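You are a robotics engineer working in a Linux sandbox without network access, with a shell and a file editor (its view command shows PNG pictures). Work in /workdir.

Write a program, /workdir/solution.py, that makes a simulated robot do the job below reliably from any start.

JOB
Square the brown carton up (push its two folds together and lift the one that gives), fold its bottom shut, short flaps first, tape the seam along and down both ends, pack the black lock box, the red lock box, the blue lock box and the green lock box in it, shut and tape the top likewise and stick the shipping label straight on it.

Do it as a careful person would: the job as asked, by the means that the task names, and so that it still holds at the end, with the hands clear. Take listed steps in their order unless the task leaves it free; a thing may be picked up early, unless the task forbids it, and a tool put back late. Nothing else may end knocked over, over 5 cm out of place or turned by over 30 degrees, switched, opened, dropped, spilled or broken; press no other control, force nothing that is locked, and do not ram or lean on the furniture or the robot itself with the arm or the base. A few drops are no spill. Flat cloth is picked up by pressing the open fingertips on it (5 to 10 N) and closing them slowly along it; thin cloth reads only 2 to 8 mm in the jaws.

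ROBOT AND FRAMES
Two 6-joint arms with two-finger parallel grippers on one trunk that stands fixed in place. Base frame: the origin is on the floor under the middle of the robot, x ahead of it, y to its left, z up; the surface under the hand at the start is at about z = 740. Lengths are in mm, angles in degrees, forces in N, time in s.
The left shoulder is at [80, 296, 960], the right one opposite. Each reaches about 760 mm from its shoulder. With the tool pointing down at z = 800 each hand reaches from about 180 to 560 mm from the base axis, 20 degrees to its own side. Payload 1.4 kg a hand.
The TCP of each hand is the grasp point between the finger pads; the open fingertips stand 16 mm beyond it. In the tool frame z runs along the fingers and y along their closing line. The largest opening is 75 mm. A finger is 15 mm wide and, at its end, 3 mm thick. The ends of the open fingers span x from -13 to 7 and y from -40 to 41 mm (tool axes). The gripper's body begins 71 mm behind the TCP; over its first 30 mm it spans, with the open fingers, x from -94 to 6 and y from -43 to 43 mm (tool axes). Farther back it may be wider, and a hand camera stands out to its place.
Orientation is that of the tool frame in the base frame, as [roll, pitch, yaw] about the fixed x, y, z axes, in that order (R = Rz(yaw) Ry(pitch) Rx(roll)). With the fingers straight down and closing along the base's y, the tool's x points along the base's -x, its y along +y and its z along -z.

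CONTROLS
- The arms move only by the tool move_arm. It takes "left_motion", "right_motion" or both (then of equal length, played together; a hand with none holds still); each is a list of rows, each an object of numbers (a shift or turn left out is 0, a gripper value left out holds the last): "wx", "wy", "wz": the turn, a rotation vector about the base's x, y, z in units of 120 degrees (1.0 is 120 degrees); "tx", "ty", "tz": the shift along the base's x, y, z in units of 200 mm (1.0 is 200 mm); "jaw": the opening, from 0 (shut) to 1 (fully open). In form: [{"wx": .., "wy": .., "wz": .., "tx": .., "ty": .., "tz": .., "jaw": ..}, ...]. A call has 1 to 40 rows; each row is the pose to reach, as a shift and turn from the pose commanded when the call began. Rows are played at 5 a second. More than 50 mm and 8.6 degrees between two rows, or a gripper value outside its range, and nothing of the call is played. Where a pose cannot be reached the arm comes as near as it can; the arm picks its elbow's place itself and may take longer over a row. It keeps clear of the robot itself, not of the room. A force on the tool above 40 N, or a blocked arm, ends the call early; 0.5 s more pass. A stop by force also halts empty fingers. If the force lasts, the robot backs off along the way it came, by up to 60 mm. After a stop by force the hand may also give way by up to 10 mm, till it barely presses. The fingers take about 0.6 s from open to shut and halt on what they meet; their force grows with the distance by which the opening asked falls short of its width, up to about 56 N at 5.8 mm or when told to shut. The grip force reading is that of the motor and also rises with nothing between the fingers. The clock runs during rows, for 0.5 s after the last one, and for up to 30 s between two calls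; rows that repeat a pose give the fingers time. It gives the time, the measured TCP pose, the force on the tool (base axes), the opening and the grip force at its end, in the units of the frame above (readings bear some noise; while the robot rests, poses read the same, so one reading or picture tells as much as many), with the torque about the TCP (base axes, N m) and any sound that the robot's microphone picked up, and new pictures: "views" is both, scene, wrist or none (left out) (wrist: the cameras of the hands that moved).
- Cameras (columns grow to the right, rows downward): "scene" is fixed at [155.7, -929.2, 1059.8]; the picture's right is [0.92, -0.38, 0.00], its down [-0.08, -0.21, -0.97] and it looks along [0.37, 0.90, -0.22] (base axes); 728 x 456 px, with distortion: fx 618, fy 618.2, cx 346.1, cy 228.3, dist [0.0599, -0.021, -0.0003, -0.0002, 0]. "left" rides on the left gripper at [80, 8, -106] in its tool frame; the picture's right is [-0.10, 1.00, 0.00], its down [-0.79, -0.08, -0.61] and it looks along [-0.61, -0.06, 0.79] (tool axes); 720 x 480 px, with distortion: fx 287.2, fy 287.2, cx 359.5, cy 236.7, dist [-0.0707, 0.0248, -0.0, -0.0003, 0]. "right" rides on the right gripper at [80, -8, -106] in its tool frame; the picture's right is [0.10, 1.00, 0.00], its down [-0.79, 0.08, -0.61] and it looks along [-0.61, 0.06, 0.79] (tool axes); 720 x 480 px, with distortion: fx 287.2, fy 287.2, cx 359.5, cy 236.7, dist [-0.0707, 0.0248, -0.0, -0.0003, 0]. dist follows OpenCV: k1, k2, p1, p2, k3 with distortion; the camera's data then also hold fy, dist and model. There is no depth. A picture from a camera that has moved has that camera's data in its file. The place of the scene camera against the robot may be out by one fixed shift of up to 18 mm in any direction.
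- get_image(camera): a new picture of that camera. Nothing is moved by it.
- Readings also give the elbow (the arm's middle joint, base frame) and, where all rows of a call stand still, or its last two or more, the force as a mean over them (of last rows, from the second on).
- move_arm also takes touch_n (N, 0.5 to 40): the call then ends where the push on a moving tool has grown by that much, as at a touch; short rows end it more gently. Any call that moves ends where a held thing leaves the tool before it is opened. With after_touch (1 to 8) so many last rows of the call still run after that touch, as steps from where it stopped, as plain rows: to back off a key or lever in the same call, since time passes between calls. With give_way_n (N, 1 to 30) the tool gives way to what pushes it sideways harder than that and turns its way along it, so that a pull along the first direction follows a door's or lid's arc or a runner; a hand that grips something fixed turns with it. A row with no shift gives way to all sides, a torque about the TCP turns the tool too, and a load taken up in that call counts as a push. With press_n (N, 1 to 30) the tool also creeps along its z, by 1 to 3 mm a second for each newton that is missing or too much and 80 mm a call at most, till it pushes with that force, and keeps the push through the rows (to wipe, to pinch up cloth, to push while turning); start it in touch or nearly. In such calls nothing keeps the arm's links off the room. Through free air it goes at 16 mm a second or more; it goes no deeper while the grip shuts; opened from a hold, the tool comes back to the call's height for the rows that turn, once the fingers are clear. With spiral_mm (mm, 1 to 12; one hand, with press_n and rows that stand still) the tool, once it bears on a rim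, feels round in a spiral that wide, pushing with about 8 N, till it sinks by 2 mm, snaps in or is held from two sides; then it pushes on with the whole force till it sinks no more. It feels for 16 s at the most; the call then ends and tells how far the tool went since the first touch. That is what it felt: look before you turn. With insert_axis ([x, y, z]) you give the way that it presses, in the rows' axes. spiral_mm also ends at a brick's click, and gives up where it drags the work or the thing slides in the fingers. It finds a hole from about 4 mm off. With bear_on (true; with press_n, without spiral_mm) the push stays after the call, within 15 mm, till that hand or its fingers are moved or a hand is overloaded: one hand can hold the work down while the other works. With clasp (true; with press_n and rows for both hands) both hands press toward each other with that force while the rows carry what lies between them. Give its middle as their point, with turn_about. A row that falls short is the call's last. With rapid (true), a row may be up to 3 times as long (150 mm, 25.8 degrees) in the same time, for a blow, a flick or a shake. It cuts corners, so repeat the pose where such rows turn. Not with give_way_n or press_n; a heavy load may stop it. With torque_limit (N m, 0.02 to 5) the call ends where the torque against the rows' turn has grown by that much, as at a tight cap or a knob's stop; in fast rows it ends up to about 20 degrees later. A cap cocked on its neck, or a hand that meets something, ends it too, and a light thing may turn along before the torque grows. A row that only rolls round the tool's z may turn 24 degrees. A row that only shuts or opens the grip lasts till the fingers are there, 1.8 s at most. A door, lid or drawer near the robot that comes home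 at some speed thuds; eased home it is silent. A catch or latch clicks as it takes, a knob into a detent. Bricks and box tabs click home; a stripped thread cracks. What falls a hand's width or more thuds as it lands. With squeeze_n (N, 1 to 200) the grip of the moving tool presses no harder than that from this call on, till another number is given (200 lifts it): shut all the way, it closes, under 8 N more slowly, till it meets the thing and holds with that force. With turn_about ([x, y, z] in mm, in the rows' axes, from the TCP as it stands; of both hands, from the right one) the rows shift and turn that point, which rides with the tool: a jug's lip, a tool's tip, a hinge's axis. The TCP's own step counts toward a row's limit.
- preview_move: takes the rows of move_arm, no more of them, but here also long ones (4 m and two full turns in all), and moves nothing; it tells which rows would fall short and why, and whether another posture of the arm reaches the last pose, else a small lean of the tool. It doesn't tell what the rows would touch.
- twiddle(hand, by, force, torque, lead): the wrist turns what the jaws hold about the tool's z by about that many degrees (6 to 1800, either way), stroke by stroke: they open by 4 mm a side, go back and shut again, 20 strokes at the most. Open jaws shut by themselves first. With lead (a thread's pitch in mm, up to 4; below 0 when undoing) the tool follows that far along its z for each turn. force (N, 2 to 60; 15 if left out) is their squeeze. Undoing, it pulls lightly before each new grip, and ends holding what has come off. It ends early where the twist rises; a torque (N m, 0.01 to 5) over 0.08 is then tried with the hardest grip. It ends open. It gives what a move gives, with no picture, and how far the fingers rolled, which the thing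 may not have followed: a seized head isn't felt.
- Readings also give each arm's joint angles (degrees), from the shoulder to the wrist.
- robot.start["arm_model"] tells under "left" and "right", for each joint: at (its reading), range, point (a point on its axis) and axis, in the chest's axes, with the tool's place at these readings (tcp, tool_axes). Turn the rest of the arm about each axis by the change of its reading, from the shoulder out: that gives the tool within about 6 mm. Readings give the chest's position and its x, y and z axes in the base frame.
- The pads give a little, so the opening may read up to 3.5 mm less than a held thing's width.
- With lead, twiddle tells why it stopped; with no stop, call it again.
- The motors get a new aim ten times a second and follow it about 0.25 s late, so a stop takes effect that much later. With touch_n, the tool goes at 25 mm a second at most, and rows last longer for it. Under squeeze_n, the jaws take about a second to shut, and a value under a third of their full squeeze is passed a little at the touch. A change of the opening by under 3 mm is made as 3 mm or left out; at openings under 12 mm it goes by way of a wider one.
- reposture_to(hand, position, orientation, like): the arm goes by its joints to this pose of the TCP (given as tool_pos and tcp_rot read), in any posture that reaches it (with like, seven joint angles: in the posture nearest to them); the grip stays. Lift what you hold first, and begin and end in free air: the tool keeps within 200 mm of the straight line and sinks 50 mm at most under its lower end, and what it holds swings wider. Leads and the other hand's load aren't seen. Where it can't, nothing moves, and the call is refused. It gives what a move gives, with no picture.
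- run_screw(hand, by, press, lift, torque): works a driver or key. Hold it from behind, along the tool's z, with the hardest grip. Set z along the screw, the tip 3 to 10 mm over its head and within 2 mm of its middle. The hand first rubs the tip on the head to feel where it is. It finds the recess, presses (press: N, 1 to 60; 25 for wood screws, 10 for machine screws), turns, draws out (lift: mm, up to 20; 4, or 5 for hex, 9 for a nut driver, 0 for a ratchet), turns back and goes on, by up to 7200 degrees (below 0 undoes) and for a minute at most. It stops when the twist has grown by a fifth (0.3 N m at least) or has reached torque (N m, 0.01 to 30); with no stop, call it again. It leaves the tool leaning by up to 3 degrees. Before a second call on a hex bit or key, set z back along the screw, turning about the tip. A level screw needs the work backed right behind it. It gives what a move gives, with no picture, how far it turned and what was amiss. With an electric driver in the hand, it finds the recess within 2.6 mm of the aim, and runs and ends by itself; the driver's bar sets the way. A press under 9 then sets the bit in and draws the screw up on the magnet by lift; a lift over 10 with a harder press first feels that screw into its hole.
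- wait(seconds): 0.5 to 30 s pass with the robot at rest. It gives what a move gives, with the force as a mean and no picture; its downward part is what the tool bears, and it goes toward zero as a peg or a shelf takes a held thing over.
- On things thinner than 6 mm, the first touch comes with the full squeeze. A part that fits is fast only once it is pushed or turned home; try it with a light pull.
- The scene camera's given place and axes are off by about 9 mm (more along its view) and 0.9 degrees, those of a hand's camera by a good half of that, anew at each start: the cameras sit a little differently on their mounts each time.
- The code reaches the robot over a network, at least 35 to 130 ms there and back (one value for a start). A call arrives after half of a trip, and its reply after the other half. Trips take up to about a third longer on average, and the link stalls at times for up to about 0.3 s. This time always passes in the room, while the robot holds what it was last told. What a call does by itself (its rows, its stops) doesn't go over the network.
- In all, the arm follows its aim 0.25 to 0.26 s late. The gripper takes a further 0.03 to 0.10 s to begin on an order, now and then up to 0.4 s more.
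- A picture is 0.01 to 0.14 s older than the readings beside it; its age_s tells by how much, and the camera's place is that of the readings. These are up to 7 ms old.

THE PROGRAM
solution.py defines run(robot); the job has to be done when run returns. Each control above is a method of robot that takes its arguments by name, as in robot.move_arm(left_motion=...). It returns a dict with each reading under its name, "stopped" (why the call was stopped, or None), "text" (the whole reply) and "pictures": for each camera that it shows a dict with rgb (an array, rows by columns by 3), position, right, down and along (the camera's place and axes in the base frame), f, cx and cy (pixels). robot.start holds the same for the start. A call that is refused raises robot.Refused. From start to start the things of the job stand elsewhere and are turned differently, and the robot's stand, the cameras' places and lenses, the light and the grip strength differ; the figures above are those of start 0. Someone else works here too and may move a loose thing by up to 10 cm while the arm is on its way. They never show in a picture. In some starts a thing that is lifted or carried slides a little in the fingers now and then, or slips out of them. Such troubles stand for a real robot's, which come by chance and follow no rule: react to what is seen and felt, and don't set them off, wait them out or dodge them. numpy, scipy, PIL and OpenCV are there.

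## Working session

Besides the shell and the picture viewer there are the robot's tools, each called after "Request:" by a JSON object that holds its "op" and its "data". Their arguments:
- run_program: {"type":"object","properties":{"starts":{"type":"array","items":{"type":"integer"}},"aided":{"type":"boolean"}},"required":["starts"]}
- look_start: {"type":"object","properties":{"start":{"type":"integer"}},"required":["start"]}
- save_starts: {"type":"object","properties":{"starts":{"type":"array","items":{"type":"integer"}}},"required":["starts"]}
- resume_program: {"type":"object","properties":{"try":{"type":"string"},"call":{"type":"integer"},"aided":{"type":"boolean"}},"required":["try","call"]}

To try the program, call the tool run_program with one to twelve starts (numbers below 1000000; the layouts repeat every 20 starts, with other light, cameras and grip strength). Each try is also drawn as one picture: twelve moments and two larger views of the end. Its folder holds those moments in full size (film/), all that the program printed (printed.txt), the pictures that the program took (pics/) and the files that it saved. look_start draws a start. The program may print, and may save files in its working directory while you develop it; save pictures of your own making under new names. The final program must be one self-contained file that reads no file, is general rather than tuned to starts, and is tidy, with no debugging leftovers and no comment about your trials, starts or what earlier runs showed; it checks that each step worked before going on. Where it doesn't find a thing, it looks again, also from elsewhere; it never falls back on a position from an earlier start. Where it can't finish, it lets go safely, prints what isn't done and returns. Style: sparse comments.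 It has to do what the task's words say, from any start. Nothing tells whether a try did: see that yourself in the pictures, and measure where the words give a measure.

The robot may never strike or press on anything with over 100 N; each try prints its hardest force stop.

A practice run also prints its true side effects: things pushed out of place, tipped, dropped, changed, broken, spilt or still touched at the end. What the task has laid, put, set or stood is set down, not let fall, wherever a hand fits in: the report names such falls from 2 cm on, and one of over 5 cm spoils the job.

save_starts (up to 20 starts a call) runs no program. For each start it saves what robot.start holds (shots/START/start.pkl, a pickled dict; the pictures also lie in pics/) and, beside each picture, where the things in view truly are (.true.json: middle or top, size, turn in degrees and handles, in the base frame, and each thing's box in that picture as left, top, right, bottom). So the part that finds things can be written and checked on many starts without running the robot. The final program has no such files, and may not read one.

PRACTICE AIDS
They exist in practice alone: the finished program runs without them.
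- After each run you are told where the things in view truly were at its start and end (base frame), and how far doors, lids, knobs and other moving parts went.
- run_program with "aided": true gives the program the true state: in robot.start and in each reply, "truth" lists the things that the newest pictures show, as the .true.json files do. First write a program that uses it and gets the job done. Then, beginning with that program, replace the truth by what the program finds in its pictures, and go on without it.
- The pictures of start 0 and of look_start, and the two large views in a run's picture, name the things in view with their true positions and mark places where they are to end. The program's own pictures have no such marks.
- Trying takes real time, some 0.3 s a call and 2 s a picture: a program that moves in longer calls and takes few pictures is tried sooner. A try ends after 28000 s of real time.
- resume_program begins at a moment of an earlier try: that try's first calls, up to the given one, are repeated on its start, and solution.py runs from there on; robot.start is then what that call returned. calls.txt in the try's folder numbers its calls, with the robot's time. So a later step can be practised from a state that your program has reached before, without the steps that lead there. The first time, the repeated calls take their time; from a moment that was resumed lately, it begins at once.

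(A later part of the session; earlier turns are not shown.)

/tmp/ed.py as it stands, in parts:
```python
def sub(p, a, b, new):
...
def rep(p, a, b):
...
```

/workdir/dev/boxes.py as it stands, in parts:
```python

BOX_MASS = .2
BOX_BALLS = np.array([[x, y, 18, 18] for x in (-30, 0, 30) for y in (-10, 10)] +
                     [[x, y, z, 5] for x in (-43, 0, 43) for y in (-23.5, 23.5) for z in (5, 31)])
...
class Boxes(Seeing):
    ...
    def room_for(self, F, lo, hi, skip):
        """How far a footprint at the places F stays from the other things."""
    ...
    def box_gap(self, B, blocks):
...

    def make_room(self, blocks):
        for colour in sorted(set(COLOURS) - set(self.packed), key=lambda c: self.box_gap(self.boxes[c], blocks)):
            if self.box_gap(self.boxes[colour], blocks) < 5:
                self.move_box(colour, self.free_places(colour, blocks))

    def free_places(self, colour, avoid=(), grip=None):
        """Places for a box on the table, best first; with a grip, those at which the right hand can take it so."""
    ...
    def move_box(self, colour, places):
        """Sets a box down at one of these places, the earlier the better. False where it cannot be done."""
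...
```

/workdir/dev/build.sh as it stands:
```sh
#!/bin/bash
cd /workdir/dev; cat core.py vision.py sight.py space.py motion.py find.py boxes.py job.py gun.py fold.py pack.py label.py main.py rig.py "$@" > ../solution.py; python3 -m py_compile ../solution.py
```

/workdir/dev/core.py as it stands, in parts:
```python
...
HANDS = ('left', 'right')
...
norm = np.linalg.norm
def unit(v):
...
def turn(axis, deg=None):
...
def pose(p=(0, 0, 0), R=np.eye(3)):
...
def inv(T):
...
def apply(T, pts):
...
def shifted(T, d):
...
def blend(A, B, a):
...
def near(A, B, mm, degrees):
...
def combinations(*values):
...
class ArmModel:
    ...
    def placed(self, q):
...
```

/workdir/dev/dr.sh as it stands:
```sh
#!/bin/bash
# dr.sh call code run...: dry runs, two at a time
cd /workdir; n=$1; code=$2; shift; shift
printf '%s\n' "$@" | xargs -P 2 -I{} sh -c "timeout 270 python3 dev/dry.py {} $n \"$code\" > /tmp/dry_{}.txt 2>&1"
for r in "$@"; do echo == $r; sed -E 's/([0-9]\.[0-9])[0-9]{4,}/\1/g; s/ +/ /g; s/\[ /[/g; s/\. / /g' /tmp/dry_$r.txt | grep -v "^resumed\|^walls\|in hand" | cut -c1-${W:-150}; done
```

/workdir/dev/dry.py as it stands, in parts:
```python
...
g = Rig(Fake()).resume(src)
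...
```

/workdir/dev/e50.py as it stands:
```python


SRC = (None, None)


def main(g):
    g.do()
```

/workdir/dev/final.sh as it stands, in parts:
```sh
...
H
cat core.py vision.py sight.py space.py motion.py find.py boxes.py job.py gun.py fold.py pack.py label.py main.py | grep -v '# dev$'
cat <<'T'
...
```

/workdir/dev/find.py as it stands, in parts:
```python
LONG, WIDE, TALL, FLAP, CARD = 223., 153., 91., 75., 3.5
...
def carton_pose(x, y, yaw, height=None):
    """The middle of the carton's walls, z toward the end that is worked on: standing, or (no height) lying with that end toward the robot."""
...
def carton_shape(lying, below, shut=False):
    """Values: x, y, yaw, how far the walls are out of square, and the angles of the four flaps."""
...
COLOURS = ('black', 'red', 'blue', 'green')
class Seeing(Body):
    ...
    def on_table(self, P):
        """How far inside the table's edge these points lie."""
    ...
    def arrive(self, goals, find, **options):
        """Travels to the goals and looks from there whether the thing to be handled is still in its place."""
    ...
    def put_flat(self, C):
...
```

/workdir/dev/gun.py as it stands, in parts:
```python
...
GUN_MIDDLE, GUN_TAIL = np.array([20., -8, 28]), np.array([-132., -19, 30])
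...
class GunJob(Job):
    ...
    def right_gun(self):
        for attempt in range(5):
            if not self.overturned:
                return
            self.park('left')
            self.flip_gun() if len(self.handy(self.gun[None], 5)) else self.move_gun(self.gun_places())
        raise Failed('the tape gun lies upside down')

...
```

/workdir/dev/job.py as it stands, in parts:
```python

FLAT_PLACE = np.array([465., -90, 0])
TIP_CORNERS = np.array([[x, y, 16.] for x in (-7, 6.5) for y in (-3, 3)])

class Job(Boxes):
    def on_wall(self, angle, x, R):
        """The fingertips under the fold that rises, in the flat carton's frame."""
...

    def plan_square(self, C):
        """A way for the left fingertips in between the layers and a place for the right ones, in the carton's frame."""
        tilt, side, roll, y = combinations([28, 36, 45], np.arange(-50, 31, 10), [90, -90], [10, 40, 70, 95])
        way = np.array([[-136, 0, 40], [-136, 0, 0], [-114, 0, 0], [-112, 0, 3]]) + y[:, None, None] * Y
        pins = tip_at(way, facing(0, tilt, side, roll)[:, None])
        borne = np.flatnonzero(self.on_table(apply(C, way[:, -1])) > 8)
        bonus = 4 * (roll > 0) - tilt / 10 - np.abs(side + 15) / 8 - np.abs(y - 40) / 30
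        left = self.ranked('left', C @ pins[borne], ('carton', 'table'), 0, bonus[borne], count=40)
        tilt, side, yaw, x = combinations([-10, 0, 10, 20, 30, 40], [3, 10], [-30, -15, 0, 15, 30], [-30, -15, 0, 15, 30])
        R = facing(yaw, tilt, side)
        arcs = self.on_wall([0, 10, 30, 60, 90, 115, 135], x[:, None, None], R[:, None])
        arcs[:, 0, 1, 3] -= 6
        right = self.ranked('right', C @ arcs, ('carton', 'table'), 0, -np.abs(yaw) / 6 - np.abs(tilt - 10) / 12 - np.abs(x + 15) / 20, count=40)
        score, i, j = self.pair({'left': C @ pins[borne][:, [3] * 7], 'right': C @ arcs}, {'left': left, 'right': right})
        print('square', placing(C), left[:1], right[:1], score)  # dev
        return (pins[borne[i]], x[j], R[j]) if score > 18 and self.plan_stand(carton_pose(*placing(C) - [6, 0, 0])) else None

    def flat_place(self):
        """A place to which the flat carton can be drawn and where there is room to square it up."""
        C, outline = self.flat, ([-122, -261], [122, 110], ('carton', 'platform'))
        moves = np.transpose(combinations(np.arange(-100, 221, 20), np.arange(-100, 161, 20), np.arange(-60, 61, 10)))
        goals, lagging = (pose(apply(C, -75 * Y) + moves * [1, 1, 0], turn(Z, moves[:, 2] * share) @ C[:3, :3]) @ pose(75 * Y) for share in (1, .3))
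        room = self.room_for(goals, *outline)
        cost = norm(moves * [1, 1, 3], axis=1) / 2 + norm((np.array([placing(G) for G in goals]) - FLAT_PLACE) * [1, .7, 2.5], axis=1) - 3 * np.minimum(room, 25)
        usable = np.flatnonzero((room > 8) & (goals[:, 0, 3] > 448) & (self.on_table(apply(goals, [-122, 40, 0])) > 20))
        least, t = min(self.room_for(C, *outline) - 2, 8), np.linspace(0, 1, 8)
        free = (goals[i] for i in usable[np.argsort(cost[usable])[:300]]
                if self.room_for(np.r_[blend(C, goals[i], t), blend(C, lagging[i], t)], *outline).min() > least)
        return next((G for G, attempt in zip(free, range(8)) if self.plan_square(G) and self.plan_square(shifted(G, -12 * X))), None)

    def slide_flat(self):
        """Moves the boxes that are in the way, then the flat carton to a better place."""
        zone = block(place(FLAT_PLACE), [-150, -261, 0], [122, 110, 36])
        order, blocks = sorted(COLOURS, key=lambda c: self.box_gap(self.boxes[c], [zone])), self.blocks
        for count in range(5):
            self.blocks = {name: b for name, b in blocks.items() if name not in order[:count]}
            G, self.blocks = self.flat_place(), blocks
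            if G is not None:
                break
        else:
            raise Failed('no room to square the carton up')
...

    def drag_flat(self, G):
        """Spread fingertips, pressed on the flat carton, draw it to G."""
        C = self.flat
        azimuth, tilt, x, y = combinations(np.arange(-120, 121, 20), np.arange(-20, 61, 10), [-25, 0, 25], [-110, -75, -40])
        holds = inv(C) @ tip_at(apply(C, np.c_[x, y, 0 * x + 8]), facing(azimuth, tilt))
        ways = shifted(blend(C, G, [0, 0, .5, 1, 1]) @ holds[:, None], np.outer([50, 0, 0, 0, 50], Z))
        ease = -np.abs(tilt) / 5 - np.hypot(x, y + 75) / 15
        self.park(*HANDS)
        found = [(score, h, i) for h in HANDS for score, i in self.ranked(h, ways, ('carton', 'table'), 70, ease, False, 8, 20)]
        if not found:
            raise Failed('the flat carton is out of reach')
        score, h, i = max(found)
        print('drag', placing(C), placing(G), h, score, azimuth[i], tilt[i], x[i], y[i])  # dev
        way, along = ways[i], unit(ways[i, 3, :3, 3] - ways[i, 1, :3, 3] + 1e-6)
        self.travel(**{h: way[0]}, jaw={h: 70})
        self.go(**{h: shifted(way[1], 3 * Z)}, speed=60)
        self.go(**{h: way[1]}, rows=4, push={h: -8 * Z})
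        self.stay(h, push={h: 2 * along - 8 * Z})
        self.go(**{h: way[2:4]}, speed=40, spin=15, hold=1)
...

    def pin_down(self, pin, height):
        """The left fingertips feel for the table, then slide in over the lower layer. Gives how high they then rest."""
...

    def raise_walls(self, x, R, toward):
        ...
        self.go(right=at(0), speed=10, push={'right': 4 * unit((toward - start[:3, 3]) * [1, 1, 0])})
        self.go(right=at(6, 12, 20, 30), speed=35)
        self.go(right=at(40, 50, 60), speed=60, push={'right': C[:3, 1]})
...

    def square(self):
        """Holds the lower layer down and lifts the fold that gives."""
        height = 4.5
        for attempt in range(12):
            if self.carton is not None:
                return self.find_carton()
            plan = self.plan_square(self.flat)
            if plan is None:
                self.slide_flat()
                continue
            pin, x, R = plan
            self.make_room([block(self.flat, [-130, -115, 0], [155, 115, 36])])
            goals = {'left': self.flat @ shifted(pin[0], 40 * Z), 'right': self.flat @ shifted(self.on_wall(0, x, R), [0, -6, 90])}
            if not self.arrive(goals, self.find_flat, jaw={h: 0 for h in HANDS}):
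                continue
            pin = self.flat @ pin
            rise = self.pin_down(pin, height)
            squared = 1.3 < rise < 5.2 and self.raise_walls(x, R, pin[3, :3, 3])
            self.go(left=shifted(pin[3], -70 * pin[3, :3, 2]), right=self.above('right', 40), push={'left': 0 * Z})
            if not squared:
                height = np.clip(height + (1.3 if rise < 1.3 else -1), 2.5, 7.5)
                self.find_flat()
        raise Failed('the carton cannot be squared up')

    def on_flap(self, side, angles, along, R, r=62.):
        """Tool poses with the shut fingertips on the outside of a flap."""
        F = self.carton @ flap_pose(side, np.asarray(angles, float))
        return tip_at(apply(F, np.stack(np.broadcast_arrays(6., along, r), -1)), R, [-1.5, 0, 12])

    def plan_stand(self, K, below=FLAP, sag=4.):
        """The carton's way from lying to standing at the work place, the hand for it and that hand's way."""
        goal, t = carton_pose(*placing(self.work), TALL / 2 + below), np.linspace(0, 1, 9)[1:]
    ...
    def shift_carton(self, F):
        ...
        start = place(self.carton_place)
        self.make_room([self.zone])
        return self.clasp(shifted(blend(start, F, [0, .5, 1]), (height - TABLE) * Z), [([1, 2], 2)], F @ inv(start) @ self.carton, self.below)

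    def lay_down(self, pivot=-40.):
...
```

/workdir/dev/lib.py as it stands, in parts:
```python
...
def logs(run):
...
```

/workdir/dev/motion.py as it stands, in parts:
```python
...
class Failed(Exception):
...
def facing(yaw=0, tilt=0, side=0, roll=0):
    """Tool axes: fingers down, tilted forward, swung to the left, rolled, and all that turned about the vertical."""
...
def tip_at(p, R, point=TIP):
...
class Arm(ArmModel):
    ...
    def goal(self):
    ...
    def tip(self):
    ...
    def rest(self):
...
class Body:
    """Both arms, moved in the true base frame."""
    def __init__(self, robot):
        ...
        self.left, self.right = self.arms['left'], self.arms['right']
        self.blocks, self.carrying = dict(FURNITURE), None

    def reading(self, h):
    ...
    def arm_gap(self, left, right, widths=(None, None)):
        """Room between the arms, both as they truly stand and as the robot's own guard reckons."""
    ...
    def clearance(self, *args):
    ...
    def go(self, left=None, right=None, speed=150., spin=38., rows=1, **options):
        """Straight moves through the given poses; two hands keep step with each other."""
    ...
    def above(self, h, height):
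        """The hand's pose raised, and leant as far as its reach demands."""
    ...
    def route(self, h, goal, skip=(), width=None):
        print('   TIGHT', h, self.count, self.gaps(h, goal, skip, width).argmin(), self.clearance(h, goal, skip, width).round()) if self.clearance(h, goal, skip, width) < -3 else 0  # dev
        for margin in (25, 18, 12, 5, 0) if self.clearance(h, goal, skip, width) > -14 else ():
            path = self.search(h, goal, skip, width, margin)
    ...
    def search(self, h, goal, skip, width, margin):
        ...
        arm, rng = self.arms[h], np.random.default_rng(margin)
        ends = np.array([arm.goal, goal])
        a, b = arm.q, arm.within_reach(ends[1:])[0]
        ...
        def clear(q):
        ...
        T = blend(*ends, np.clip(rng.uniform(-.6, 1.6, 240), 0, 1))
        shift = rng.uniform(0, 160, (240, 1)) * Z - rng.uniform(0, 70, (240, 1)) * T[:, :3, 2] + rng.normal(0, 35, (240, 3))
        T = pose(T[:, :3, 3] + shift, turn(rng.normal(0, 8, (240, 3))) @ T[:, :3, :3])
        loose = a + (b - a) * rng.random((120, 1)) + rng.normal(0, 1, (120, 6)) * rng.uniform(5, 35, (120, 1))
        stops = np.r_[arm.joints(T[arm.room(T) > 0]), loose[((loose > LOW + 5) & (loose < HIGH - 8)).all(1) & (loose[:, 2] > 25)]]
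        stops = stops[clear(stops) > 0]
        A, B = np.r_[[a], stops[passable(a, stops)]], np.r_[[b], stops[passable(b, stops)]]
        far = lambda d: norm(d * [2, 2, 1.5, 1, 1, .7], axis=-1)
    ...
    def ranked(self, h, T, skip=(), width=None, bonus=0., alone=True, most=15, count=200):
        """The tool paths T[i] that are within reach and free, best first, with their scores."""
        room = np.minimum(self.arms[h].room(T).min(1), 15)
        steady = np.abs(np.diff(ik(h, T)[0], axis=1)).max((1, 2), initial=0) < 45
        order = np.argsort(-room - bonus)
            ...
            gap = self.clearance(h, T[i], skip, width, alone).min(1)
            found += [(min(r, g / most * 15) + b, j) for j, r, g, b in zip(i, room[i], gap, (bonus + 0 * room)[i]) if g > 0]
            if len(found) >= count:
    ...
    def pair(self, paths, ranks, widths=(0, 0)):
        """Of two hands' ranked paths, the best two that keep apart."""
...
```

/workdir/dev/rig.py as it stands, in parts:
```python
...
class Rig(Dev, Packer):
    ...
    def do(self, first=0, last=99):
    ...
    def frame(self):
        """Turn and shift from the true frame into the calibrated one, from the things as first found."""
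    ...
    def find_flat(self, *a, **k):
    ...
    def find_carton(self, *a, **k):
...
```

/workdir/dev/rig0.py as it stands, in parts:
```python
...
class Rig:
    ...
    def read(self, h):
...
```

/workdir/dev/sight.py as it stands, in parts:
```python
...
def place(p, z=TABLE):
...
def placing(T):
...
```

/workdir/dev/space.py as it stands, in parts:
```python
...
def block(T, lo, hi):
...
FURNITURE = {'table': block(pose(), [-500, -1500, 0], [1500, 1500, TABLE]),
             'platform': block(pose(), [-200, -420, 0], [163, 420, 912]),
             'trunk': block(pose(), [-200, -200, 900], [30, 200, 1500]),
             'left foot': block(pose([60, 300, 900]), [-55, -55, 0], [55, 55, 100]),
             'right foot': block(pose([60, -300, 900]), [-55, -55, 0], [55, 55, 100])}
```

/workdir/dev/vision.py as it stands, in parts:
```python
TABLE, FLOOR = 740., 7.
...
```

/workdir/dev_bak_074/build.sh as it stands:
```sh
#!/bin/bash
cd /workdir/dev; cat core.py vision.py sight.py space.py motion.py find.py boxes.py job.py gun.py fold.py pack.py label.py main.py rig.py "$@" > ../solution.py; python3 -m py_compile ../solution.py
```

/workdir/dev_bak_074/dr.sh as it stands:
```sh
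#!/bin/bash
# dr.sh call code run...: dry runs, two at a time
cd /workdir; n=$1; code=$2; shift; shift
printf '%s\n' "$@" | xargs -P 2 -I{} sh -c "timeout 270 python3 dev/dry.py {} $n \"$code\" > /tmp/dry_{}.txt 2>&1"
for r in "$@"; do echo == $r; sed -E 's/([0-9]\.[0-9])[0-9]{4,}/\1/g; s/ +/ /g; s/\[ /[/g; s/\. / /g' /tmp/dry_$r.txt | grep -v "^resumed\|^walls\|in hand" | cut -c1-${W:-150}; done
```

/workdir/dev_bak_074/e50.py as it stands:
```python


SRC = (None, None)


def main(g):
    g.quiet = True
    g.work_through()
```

View /workdir/runs/082_start19/film.png

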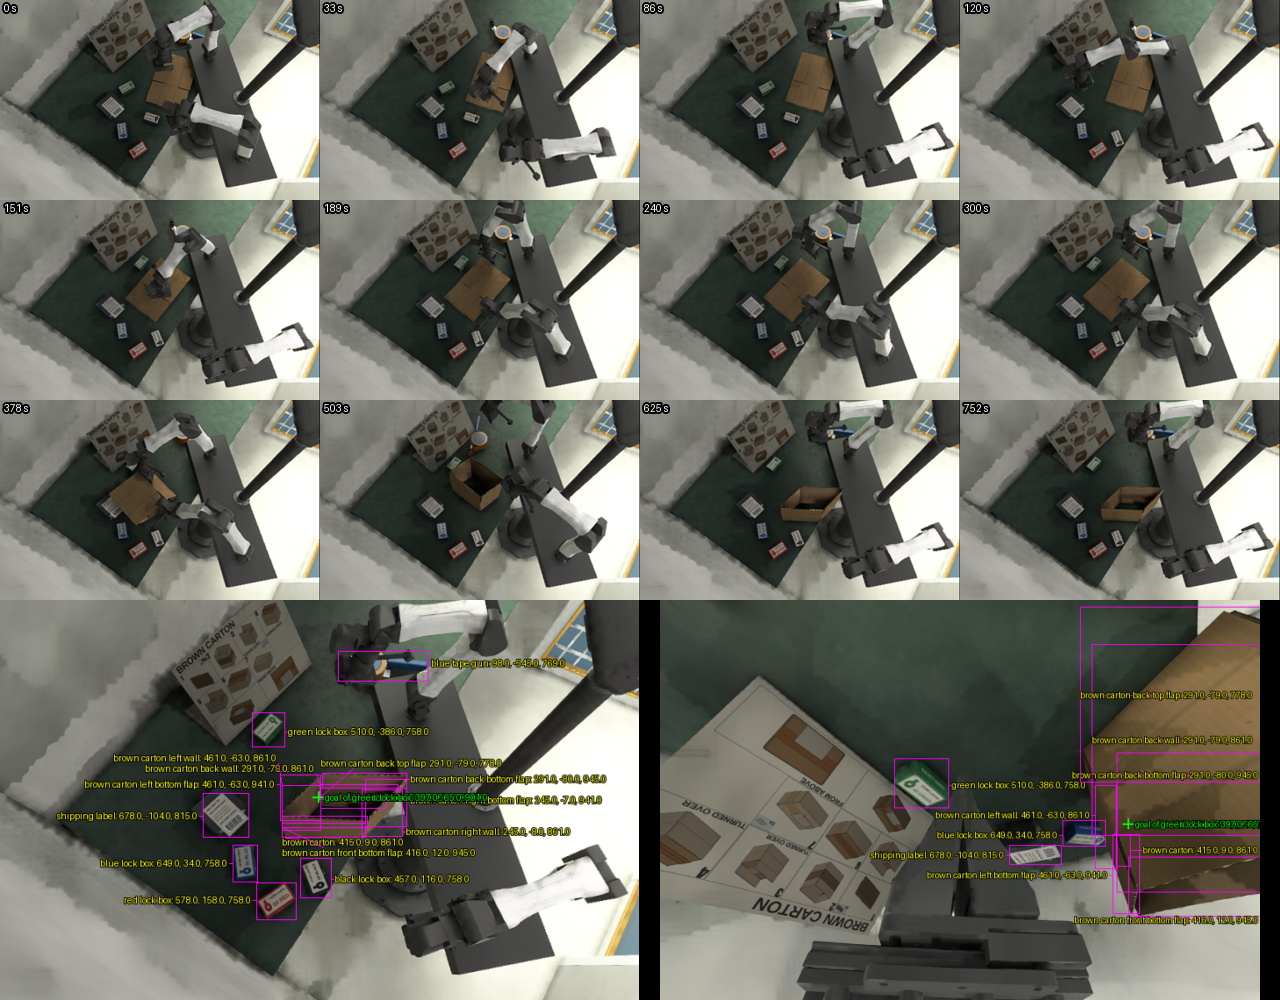

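```bash
cd /workdir; cat > /tmp/x.py <<'E'
print(cv2.approxPolyDP(g.top,15,True)[:,0].tolist(), 'label', placing(g.label), 'leaflet', placing(g.leaflet), 'gun', placing(g.gun), 'flat', placing(g.flat), 'work', placing(g.work))
g.blocks={n:b for n,b in g.blocks.items() if n not in COLOURS}
pr=print
for yaw in (-40,-30,-20,-10,0):
    x,y=combinations(np.arange(420,561,20),np.arange(-240,-39,20))
    G=pose(np.c_[x,y,0*x+TABLE],turn(Z,yaw))
    room=g.room_for(G,[-122,-261],[122,110],('carton','platform')); edge=g.on_table(apply(G,[-122,40,0]))
    ok=np.flatnonzero((room>8)&(edge>20))
    print=lambda *a:0
    res=[(int(x[i]),int(y[i]),int(room[i]),int(edge[i]),g.plan_square(G[i]) is not None) for i in ok[::max(1,len(ok)//9)]]
    print=pr
    print(yaw,len(ok),res)
E
dev/build.sh e50.py; W=420 dev/dr.sh 30 "exec(open('/tmp/x.py').read())" 082_start11 082_start19
```

```text
== 082_start11
[[625.0, 346.0], [592.0, 346.0], [136.0, -137.0], [-80.0, -650.0], [-80.0, -797.0], [511.0, -797.0], [898.0, -269.0], [898.0, 73.0]] label [710.3 -84.5 -143.2] leaflet [546.8 -436.2 -152.6] gun [122.4 -535.6 -16.5] flat [377.1 -213.7 -53.3] work [410 -115 39.]
-40 20 [(420, -140, 15, 89, True), (420, -100, 46, 61, True), (420, -60, 70, 33, True), (440, -100, 38, 75, True), (440, -60, 55, 48, True), (460, -120, 14, 104, True), (460, -80, 27, 76, True), (460, -40, 52, 48, True), (480, -60, 24, 76, True), (500, -60, 10, 91, True)]
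-30 16 [(420, -100, 19, 57, True), (420, -80, 34, 44, True), (420, -60, 51, 30, True), (440, -100, 11, 72, True), (440, -80, 26, 58, True), (440, -60, 42, 44, True), (440, -40, 59, 30, True), (460, -80, 18, 72, True), (460, -60, 34, 58, True), (460, -40, 50, 45, True), (480, -80, 10, 87, True), (480, -60, 26, 73, True), (480, -40, 41, 59, True), (500, -60, 18, 87, True), (500, -40, 30, 73, True), (520, -40, 18, 88, T
-20 8 [(420, -80, 14, 44, True), (420, -60, 30, 30, True), (440, -60, 22, 44, True), (440, -40, 37, 31, True), (460, -60, 14, 59, True), (460, -40, 29, 45, True), (480, -40, 21, 59, True), (500, -40, 13, 74, True)]
-10 6 [(420, -60, 17, 34, False), (420, -40, 32, 20, False), (440, -60, 9, 49, True), (440, -40, 24, 35, True), (460, -40, 16, 49, True), (480, -40, 8, 64, True)]
0 4 [(420, -60, 11, 42, False), (420, -40, 26, 28, False), (440, -40, 18, 43, True), (460, -40, 11, 57, True)]
 end 117.0 18
== 082_start19
[[634.0, 340.0], [571.0, 325.0], [274.0, 13.0], [-80.0, -623.0], [-80.0, -797.0], [322.0, -797.0], [898.0, -419.0], [898.0, 70.0]] label [678.1 -106.4 -144.8] leaflet [536.6 -563.2 -145.5] gun [117.6 -528 -34.7] flat [327.4 -163 -29.1] work [410 -165 39.]
-40 36 [(420, -240, 47, 138, True), (420, -160, 44, 99, True), (420, -80, 47, 45, True), (440, -200, 51, 136, True), (440, -100, 19, 74, True), (460, -240, 27, 173, True), (460, -160, 11, 129, True), (460, -40, 40, 47, True), (480, -60, 13, 75, True)]
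-30 32 [(420, -240, 16, 129, True), (420, -180, 42, 100, True), (420, -120, 40, 69, True), (420, -60, 70, 28, True), (440, -180, 25, 117, True), (440, -120, 28, 84, True), (440, -60, 52, 42, True), (460, -200, 21, 144, True), (460, -100, 17, 84, True), (460, -40, 46, 43, True), (500, -60, 8, 86, True)]
-20 29 [(420, -200, 20, 104, True), (420, -140, 50, 75, True), (420, -80, 68, 42, True), (440, -180, 18, 112, True), (440, -120, 36, 82, True), (440, -60, 56, 42, True), (460, -140, 10, 110, True), (460, -80, 34, 71, True), (480, -120, 10, 113, True), (480, -40, 28, 58, True)]
-10 28 [(420, -180, 16, 93, True), (420, -120, 61, 63, False), (420, -60, 76, 32, False), (440, -120, 44, 81, True), (440, -60, 56, 46, True), (460, -140, 25, 108, True), (460, -80, 32, 75, True), (480, -140, 9, 126, True), (480, -80, 15, 89, True), (500, -40, 10, 76, True)]
0 25 [(420, -160, 19, 85, False), (420, -120, 49, 66, False), (420, -80, 68, 46, False), (420, -40, 68, 26, False), (440, -140, 24, 93, True), (440, -100, 49, 73, True), (440, -60, 50, 54, True), (460, -140, 14, 110, True), (460, -100, 30, 91, True), (460, -60, 32, 69, True), (480, -120, 10, 118, True), (480, -80, 9, 97, True), (480, -40, 8, 69, True)]
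 end 112.8 23
```

```bash
cd /workdir/dev; mkdir -p bak082; cp core.py vision.py sight.py space.py motion.py find.py boxes.py job.py gun.py fold.py pack.py label.py main.py rig.py bak082/; cat ed.py; cat > /tmp/ed1.py <<'E'
from ed import *
sub('job.py', "    def plan_square(self, C):", "    def drag_flat(self, G):", '''    def plan_square(self, C):
        """A way for the left fingertips in between the layers and a place for the right ones, in the carton's frame."""
        tilt, side, roll, y = combinations([28, 36, 45], np.arange(-50, 31, 10), [90, -90], [10, 40, 70, 95])
        way = np.array([[-136, 0, 80], [-136, 0, 0], [-114, 0, 0], [-112, 0, 3]]) + y[:, None, None] * Y
        pins = tip_at(way, facing(0, tilt, side, roll)[:, None])
        borne = np.flatnonzero(self.on_table(apply(C, way[:, -1])) > 8)
        bonus = 4 * (roll > 0) - tilt / 10 - np.abs(side + 15) / 8 - np.abs(y - 40) / 30
        left = self.ranked('left', C @ pins[borne], ('carton', 'table'), 0, bonus[borne], count=40)
        tilt, side, yaw, x = combinations([-10, 0, 10, 20, 30, 40], [3, 10], [-30, -15, 0, 15, 30], [-30, -15, 0, 15, 30])
        R = facing(yaw, tilt, side)
        arcs = self.on_wall([0, 0, 10, 30, 60, 90, 115, 135], x[:, None, None], R[:, None])
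        arcs[:, :2, :3, 3] += [[0, -6, 90], [0, -6, 0]]
        right = self.ranked('right', C @ arcs, ('carton', 'table'), 0, -np.abs(yaw) / 6 - np.abs(tilt - 10) / 12 - np.abs(x + 15) / 20, count=40)
        score, i, j = self.pair({'left': C @ pins[borne][:, [0] + [3] * 7], 'right': C @ arcs}, {'left': left, 'right': right})
        print('square', placing(C), left[:1], right[:1], score)  # dev
        return (pins[borne[i]], x[j], R[j]) if score > 18 and self.plan_stand(carton_pose(*placing(C) - [6, 0, 0])) else None

    def flat_place(self):
        """A place to which the flat carton can be drawn and where, with few boxes moved, there is room to square it up."""
        C, blocks, fixed = self.flat, self.blocks, ('carton', 'platform', *COLOURS)
        moves = np.transpose(combinations(np.arange(-100, 221, 20), np.arange(-100, 181, 20), np.arange(-60, 61, 10)))
        goals, lagging = (pose(apply(C, -75 * Y) + moves * [1, 1, 0], turn(Z, moves[:, 2] * share) @ C[:3, :3]) @ pose(75 * Y) for share in (1, .3))
        room, off = self.room_for(goals, *FLAT_OUTLINE, fixed), np.array([placing(G) for G in goals]) - FLAT_PLACE
        crowd = sum(self.box_gap(inv(goals) @ B, [block(pose(), *FLAT_OUTLINE)]) < 20 for B in self.boxes.values())
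        cost = norm(moves * [1, 1, 2], axis=1) / 2 + norm(off * [1, .7, 2.5], axis=1) + 5 * np.maximum(np.abs(off[:, 2]) - 12, 0) + 40 * crowd
        usable = np.flatnonzero((room > 8) & (goals[:, 0, 3] > 448) & (self.on_table(apply(goals, [-122, 40, 0])) > 20))
        least, t = min(self.room_for(C, *FLAT_OUTLINE, fixed) - 2, 8), np.linspace(0, 1, 8)
        free = (goals[i] for i in usable[np.argsort((cost - 3 * np.minimum(room, 25))[usable])[:400]]
                if self.room_for(np.r_[blend(C, goals[i], t), blend(C, lagging[i], t)], *FLAT_OUTLINE, fixed).min() > least)
        self.blocks = {name: b for name, b in blocks.items() if name not in COLOURS}
        G = next((G for G, attempt in zip(free, range(10)) if self.plan_square(G) and self.plan_square(shifted(G, -12 * X))), None)
        self.blocks = blocks
        return G

    def slide_flat(self):
        """Moves the boxes that are in the way, then the flat carton to a better place."""
        G = self.flat_place()
        if G is not None:
            way = blend(self.flat, G, [.3, .65, 1])
            self.make_room([block(F, [-135, -275, 0], [130, 120, 36]) for F in way] + [block(G, [-190, -20, 0], [0, 100, 36])])
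            self.find_flat()
            self.drag_flat(G)
            self.put_flat(G)
            self.find_flat()

''')
rep('job.py', "FLAT_PLACE = np.array([465., -90, 0])\n", "FLAT_PLACE, FLAT_OUTLINE = np.array([465., -90, 0]), ([-122, -261, 0], [122, 110, 36])\n")
sub('job.py', "    def pin_down(self, pin, height):", "        self.go(right=at(6, 12, 20, 30), speed=35)", '''    def skim(self, h, T, force, height):
        """Feels for the table at T, then holds the fingertips this far above it. Gives by how much the table seems higher than it is."""
        self.go(**{h: shifted(T, [[0, 0, 40], [0, 0, 5]])}, speed=55)
        self.go(**{h: T}, rows=4, push={h: -force * Z})
        table = np.clip(self.arms[h].tip[2] - TABLE, -2, 5)
        self.go(**{h: shifted(T, (table + height + 4) * Z)}, rows=3, push={h: 0 * Z})
        self.go(**{h: shifted(T, (table + height) * Z)}, hold=1)
        print('skim', h, round(table, 1), self.arms[h].tip[2] - TABLE)  # dev
        return table

    def pin_down(self, pin, height):
        """The left fingertips slide in over the lower layer and press. Gives how high they then rest."""
        table = self.skim('left', pin[1], 12, height)
        self.go(left=shifted(pin[2], (table + height) * Z), speed=25)
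        self.go(left=pin[3], rows=4, push={'left': -12 * Z})
        print('pin', height, round(table, 1), round(self.left.tip[2] - TABLE - table, 1), apply(inv(self.flat), self.left.tip))  # dev
        return self.left.tip[2] - TABLE - table

    def raise_walls(self, x, R, toward):
        """Lifts the far fold, over the upright until the walls stay square. False where they do not follow."""
        C, shape, squared = self.flat, carton_shape(True, FLAP), False
        at = lambda *angles: C @ self.on_wall(angles, x, R)
        start = shifted(at(0)[0], -6 * C[:3, 1] - 3 * Z)
        edge = shifted(at(0), (self.skim('right', start, 6, 2) - 1) * Z)
        self.go(right=edge, speed=10, push={'right': 4 * unit((toward - start[:3, 3]) * [1, 1, 0])})
''')
rep('job.py', "        self.go(right=at(6, 12, 20, 30), speed=35)", "        self.go(right=at(6, 12, 20, 30), speed=35)")
sub('job.py', "    def square(self):", "    def on_flap(", '''    def square(self):
        """Holds the lower layer down and lifts the fold that gives; once more where the walls sink back."""
        height = 4.5
        for attempt in range(14):
            flat = self.carton is None
            if not flat:
                self.find_carton()
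                self.flat = place(self.carton_place) @ pose(-WIDE / 2 * np.sin(np.radians(self.shear)) * Y)
                print('shear', self.shear)  # dev
                if self.shear > -4 - attempt / 2:
                    return
            plan, find = self.plan_square(self.flat), self.find_flat if flat else self.find_carton
            if plan is None and not flat:
                return
            if plan is None or flat and abs(placing(self.flat)[2]) > 21 + 4 * attempt + 15 * self.doubt:
                self.slide_flat()
                continue
            pin, x, R = plan
            self.make_room([block(self.flat, [-130, -115, 0], [155, 115, 36])])
            if not self.arrive({'left': self.flat @ pin[0], 'right': self.flat @ shifted(self.on_wall(0, x, R), [0, -6, 90])}, find, jaw={h: 0 for h in HANDS}):
                continue
            pin = self.flat @ pin
            rise = self.pin_down(pin, height)
            squared = 1.3 < rise < 5.2 and self.raise_walls(x, R, pin[3, :3, 3])
            self.go(left=shifted(pin[3], -70 * pin[3, :3, 2]), right=self.above('right', 40), push={'left': 0 * Z})
            if not squared:
                height = np.clip(height + (.9 if rise < 1.3 else -.7), 3, 7)
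                find()
        raise Failed('the carton cannot be squared up')

''')
rep('motion.py', "        self.blocks, self.carrying = dict(FURNITURE), None\n", "        self.blocks, self.carrying, self.doubt = dict(FURNITURE), None, 0\n")
sub('motion.py', "        for margin in (25, 18, 12, 5, 0) if", "        ends = np.array([arm.goal, goal])", '''        tries = (25, 70), (18, 70), (12, 100), (18, 500), (5, 150), (5, 500), (0, 500)
        for margin, rise in tries if self.clearance(h, goal, skip, width) > -14 else ():
            path = self.search(h, goal, skip, width, margin, rise)
            if path is not None:
                return path
        raise Failed(f'no free way for the {h} hand to {goal[:3, 3].round()}')

    def search(self, h, goal, skip, width, margin, rise):
        """The shortest free way in joint space over at most two out of many random stops, which are not much higher than its ends."""
        arm, rng = self.arms[h], np.random.default_rng([margin, rise, self.doubt])
''')
rep('motion.py', "rng.normal(0, 35, (240, 3))\n", "rng.normal(0, 1, (240, 3)) * rng.uniform(20, 70, (240, 1))\n")
rep('motion.py', "        stops = stops[clear(stops) > 0]\n", "        stops = stops[(clear(stops) > 0) & (arm.placed(stops)[:, 2, 3] < ends[:, 2, 3].max(initial=1000) + rise)]\n")
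rep('motion.py', '''        """The tool paths T[i] that are within reach and free, best first, with their scores."""
        room = np.minimum(self.arms[h].room(T).min(1), 15)
''', '''        """The tool paths T[i] that are within reach and free, best first, with their scores. After trouble the choice is varied."""
        room = np.minimum(self.arms[h].room(T).min(1), 15)
        bonus = bonus - np.random.default_rng(self.doubt).uniform(0, 3 * self.doubt, len(T))
''')
rep('motion.py', "zip(i, room[i], gap, (bonus + 0 * room)[i])", "zip(i, room[i], gap, bonus[i])")
rep('main.py', "            for attempt in range(5):\n                try:\n", "            for self.doubt in range(5):\n                try:\n")
rep('boxes.py', "        self.make_room([self.zone])\n\n    def make_room", "        self.make_room([self.zone], [block(place(FLAT_PLACE), [-190, -275, 0], [135, 125, 36])])\n\n    def make_room")
rep('boxes.py', "    def make_room(self, blocks):\n", "    def make_room(self, blocks, spare=()):\n")
rep('boxes.py', "self.move_box(colour, self.free_places(colour, blocks))", "self.move_box(colour, self.free_places(colour, [*blocks, *spare]))")
rep('job.py', "FLAT_PLACE, FLAT_OUTLINE = np.array([465., -90, 0]), ([-122, -261, 0], [122, 110, 36])\n", "FLAT_OUTLINE = [-122, -261, 0], [122, 110, 36]\n")
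rep('boxes.py', "BOX_MASS = .2\n", "BOX_MASS, FLAT_PLACE = .2, np.array([465., -90, 0])\n")
E
PYTHONPATH=. python3 /tmp/ed1.py; grep -n "doubt" rig.py dry.py; sed -n '/def save/,/^    def [a-z]*(self/p' rig.py | head; grep -n "memo" rig.py | cut -c1-400
```

```text
def sub(p, a, b, new):
    p='/workdir/dev/'+p; s=open(p).read(); i=s.index(a); j=s.index(b, i) if b else len(s)
    open(p,'w').write(s[:i]+new+s[j:])
def rep(p, a, b):
    p='/workdir/dev/'+p; s=open(p).read(); assert a in s, a; open(p,'w').write(s.replace(a,b))
    def save(self):
        pickle.dump(self.log, open('log2.pkl', 'wb'))
        pickle.dump(self.shots, open('shots.pkl', 'wb'))

    def truth(self):
34:            self.__dict__.update(copy.deepcopy(self.log[-1].get('memo', {})))
73:        memo = {k: v for k, v in self.__dict__.items() if k in getattr(self, 'MEMO', ())}
74:        self.log.append({'n': self.count, 'arms': {h: copy.deepcopy(a.__dict__) for h, a in self.arms.items()}, 'memo': copy.deepcopy(memo),
```

```bash
cd /workdir/dev; cat > /tmp/ed1.py <<'E'
from ed import *
sub('job.py', "        G = self.flat_place()\n        if G is not None:", "    def drag_flat(self, G):", '''        G = self.flat_place()
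        if G is None:
            raise Failed('no room to square the carton up')
        way = [block(F, [-135, -275, 0], [130, 120, 36]) for F in blend(self.flat, G, [.3, .65, 1])]
        for colour in sorted(COLOURS, key=lambda c: self.box_gap(self.boxes[c], way)):
            if self.box_gap(self.boxes[colour], way) < 5 or not self.plan_square(G):
                self.move_box(colour, self.free_places(colour, [*way, block(G, [-190, -270, 0], [140, 150, 36])]))
        self.find_flat()
        if not near(self.flat, G, 8, 4):
            self.drag_flat(G)
            self.put_flat(G)
            self.find_flat()

''')
rep('job.py', '''            if not squared:
                height = np.clip(height + (.9 if rise < 1.3 else -.7), 3, 7)
''', '''            height += .9 * (rise < 1.3) - .8 * (rise > 5.2)
            if not squared:
''')
E
PYTHONPATH=. python3 /tmp/ed1.py; grep -n "MEMO *=" -A2 rig.py | cut -c1-300; grep -n "def do" -A6 rig.py; ./build.sh e50.py; cd ..; cat > /tmp/x.py <<'E'
_play=Body.play
def play(s,paths,**k):
    if s.carrying=='gun' and 'right' in paths and len(paths['right'])>6:
        T=s.right.placed(np.array(paths['right'])); M=apply(T@inv(s.grip),GUN_MIDDLE)
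        if norm(M[0]-M[-1])>120: print('carry',len(T),'z',M[[0,-1],2].round(),M[:,2].max().round(),'edge',s.on_table(M).min().round())
    return _play(s,paths,**k)
Body.play=play
g.do(1,5)
E
N=20000 W=110 dev/dr.sh 17 "exec(open('/tmp/x.py').read(),globals())" 082_start11 082_start19 082_start8 082_start5 | grep -E "==|move|nudge|drag|Trouble|carry|end|TIGHT|Error|FAILED|stand"
```

```text
113:    MEMO = ("seam", "bias", "trim", "end", "grip", "flaps", "below", 'carton', 'blocks', 'gun', 'boxes', 'label', 'notes', 'start', 'known', 'top', 'flat', 'shear',
114-            'leaflet', 'home', 'work', 'gauge', 'rest', 'todo', 'packed', 'zone', 'carrying', 'gun_used', 'stage', 'seat', 'sounds', 'labelled', 'taped')
115-    first, last = 0, 99
117:    def do(self, first=0, last=99):
118-        self.first, self.last, self.quiet = first, last, True
119-        self.taped = max(self.taped, (first > 4) + (first > 7))
120-        self.work_through()
121-
122-    def survey(self):
123-        super().survey()
== 082_start11
move black left 29.0 0 [585 240 0.]
move blue left 27.4 0 [635 140 180.]
move red right 27.3 0 [635 -210 20.]
drag [377.1 -213.7 -53.3] [454.3 -25.5 -13.3] right 15.0 80 0 0 -75
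STEP 3 standing it on end 85 270.6 11
stand left (-1.0, 25, -30, 90, -20)
carry 35 z [828 981.] 1040.0 edge 147.0
carry 49 z [1094 803.] 1130.0 edge 47.0
 end 469.6 21
== 082_start19
move black left 29.2 0 [460 115 -160.]
move green right 27.1 0 [685 -285 20.]
drag [327.4 -163 -29.1] [462.8 -74.5 -9.1] right 15.0 100 0 0 -75
move blue left 3.0 -24 [610 265 160.]
STEP 3 standing it on end 85 268.2 13
stand left (7.8, 0, -45, 90, -20)
move gun [100 -540 -20.] -70 0 0 30.0
carry 29 z [808 981.] 981.0 edge 150.0
carry 50 z [1094 803.] 1148.0 edge 57.0
 end 485.6 24
== 082_start8
move blue left 29.2 0 [410 165 -100.]
drag [353.2 -144.6 28.3] [457.9 -96.4 8.3] right 15.0 120 0 0 -75
STEP 3 standing it on end 65 226.7 6
stand left (7.7, 0, -45, 90, -20)
move gun [440 -540 50.] -70 0 0 30.0
carry 23 z [815 981.] 981.0 edge 226.0
carry 40 z [1088 803.] 1106.0 edge 63.0
 end 439.1 18
== 082_start5
drag [382.1 -87.1 13.9] [455 -85.1 3.9] right 15.0 120 0 0 -75
STEP 3 standing it on end 55 206.6 6
stand left (6.4, 0, -45, 90, -20)
move gun [540 -420 50.] -66 15 0 28.0
carry 24 z [815 981.] 1011.0 edge 266.0
carry 41 z [1086 803.] 1086.0 edge -23.0
 end 416.0 16
```

```bash
cd /workdir; ls -d runs/*_start18 runs/*_start238 2>/dev/null | tail -3; sed -i 's/g.do(1,5)/g.do(1)/' /tmp/x.py; cp /tmp/x.py dev/t_carry.py; cat > dev/all.sh <<'E'
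#!/bin/bash
# all.sh code: dry run of every layout
cd /workdir; N=40000 W=${W:-110} dev/dr.sh 17 "$1" 082_start0 078_start121 078_start142 082_start3 078_start184 082_start5 078_start206 081_start227 082_start8 081_start229 081_start230 082_start11 081_start232 082_start13 082_start14 081_start235 081_start236 081_start237 082_start19
E
chmod +x dev/all.sh; time dev/all.sh "exec(open('/workdir/dev/t_carry.py').read(),globals())" > /tmp/all.txt; awk '/^==/{printf "\n%s ", $2} /^move (black|red|blue|green)/{printf "m%d ", $4} /^move gun/{printf "G "} /^nudge/{printf "N "} /^drag/{printf "D "} /^carry/{printf "c%d/%d ", $(NF-2), $NF} /Trouble|Error|FAILED|TIGHT/{printf "[%s] ", $0} /^ *end/{printf "end %s %s", $2,$3}' /tmp/all.txt | cut -c1-330
```

```text
runs/063_start18

082_start0 G c1011/238 c1140/58 m30 m29 m29 m29 c941/237 c1066/53 G end 988.4 48
078_start121 G c981/169 c1140/93 [ TIGHT left 166 26 -5.0] m29 m30 m30 m29 c1014/171 c1067/107 G end 969.6 53
078_start142 m25 D G c981/269 c1090/65 m29 m29 m30 c908/269 c1028/65 G end 1005.4 61
082_start3 G c1011/250 c1088/-27 m30 m30 m23 m29 c941/249 c1024/34 G end 981.6 52
078_start184 D G c981/226 c1089/97 [ TIGHT left 176 26 -4.0] m30 m30 m30 c939/233 c1036/123 G end 979.0 62
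082_start5 D G c1011/266 c1086/-23 m30 m29 m26 m29 c941/264 c1069/-8 G end 1010.4 56
078_start206 m28 m7 D G c981/200 c1162/49 [ TIGHT left 197 26 -4.0] m29 m28 m30 c942/203 c1075/36 G end 1029.7 56
081_start227 G c981/226 c1090/23 m28 m30 m26 m30 c908/225 c1028/22 G end 981.9 54
082_start8 m29 D G c981/226 c1106/63 m13 m28 m30 [ TIGHT right 261 26 -4.0] m29 c908/225 c1087/41 G end 1019.1 60
081_start229 D G c981/270 c1107/63 m30 m30 m29 m29 c908/269 c1026/67 G end 1002.7 58
081_start230 m26 D G c1012/278 c1194/62 m29 m29 m28 m30 c908/264 c1081/51 G end 1010.2 65
082_start11 m27 m27 m27 D c1040/147 c1130/47 m27 m27 m27 m3 c980/140 c1079/33 end 1048.6 71
081_start232 D G c981/254 c1084/65 m30 m30 m29 m30 c942/258 c1046/88 G end 1002.4 61
082_start13 m28 G c981/220 c1117/75 [ TIGHT left 177 26 -20.0] [Trouble with turning it over: no free way for the left hand to [324 -161 911.]] [ TIGHT left 187 26 -5.0] m24 m29 m29 [ TIGHT right 276 26 -13.0] c945/227 c1066/39 G end 1008.3 55
082_start14 m30 D G c981/246 c1094/30 [ TIGHT left 186 26 -4.0] m30 m29 m29 m29 c908/245 c1076/39 G end 1029.8 57
081_start235 D G c981/236 c1089/-23 m27 m30 m29 m12 c908/237 c1026/14 G end 1009.3 52
081_start236 m26 D G c981/213 c1140/91 m29 [ TIGHT right 224 26 -13.0] m21 c938/220 c1075/100 G end 978.4 57
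081_start237 D m8 G c981/259 c1176/61 m28 m29 [ TIGHT right 233 26 -13.0] m30 m29 c908/257 c1075/59 G end 1011.4 58
082_start19 m29 m27 D m3 G c981/150 c1148/57 m29 m28 m27 m27 c982/150 c1058/70 end 1060.6 58
real	9m39.155s
user	17m56.634s
sys	0m15.727s
```

```bash
cd /workdir; cat > /tmp/ed1.py <<'E'
from ed import *
sub('motion.py', "        tries = (25, 70)", "            path = self.search(", '''        ends = [(goal if hand == h else self.arms[hand].goal)[None] for hand in HANDS]
        free = self.clearance(h, goal, skip, width, True) > -14 and self.arm_gap(*ends)[0] > -8
        for margin, rise in ((25, 70), (18, 70), (12, 100), (18, 500), (5, 150), (5, 500), (0, 500)) if free else ():
''')
E
cd dev; PYTHONPATH=. python3 /tmp/ed1.py; cd ..; cat > /tmp/a.py <<'E'
exec(open('/workdir/dev/lib.py').read())
for run in sorted(glob.glob('/workdir/runs/0[6-8]*_start*')):
    run=run.split('/')[-1]
    try: L=logs(run)
    except Exception: continue
    for n in sorted(L):
        st=L[n]['reply'].get('stopped')
        if st and ('left the' in st or 'slip' in st or 'no longer' in st) and n-4 in L and not run.startswith('082'):
            m=L[n-1]['memo']; c=m.get('carrying')
            k=n-1
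            while k-1 in L and L[k-1]['memo'].get('carrying')==c and k>n-60: k-=1
            h='left' if L[n-1]['arms']['left']['load'] else 'right'
            print(run,n,c,'since',n-k,'calls',round(L[n]['reply']['time']-L[k]['reply']['time'],1),'s', 'dt', round(L[n]['reply']['time']-L[n-1]['reply']['time'],1), L[k]['reply'][h+'_tool_pos'], L[n]['reply'][h+'_tool_pos'], st[:40])
E
python3 /tmp/a.py 2>&1 | tail -20
```

```text
077_start206 268 None since 13 calls 35.8 s dt 2.7 [383.8, -119.4, 789.5] [237.3, -325.9, 987.9] stopped in row 5 (left hand): the held t
077_start206 345 None since 9 calls 27.0 s dt 2.6 [394.3, -94.7, 792.3] [238.5, -326.0, 988.6] stopped in row 6 (left hand): the held t
081_start231 32 None since 7 calls 19.1 s dt 2.4 [240.9, -328.6, 991.1] [510.7, -69.9, 831.1] stopped in row 6 (right hand): the held 
081_start233 148 gun since 39 calls 76.9 s dt 7.4 [432.7, -522.6, 793.0] [495.8, -524.1, 976.7] stopped in row 25 (right hand): the held
081_start234 535 gun since 1 calls 4.2 s dt 4.2 [498.9, -561.7, 790.6] [538.8, -512.9, 978.6] stopped in row 10 (right hand): the held
081_start237 239 blue since 1 calls 4.5 s dt 4.5 [646.7, -81.6, 814.5] [427.1, 126.6, 855.5] stopped in row 10 (right hand): the held
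081_start239 176 gun since 40 calls 82.7 s dt 1.9 [48.7, -552.8, 805.8] [56.0, -557.6, 817.1] stopped in row 4 (right hand): the held 
```

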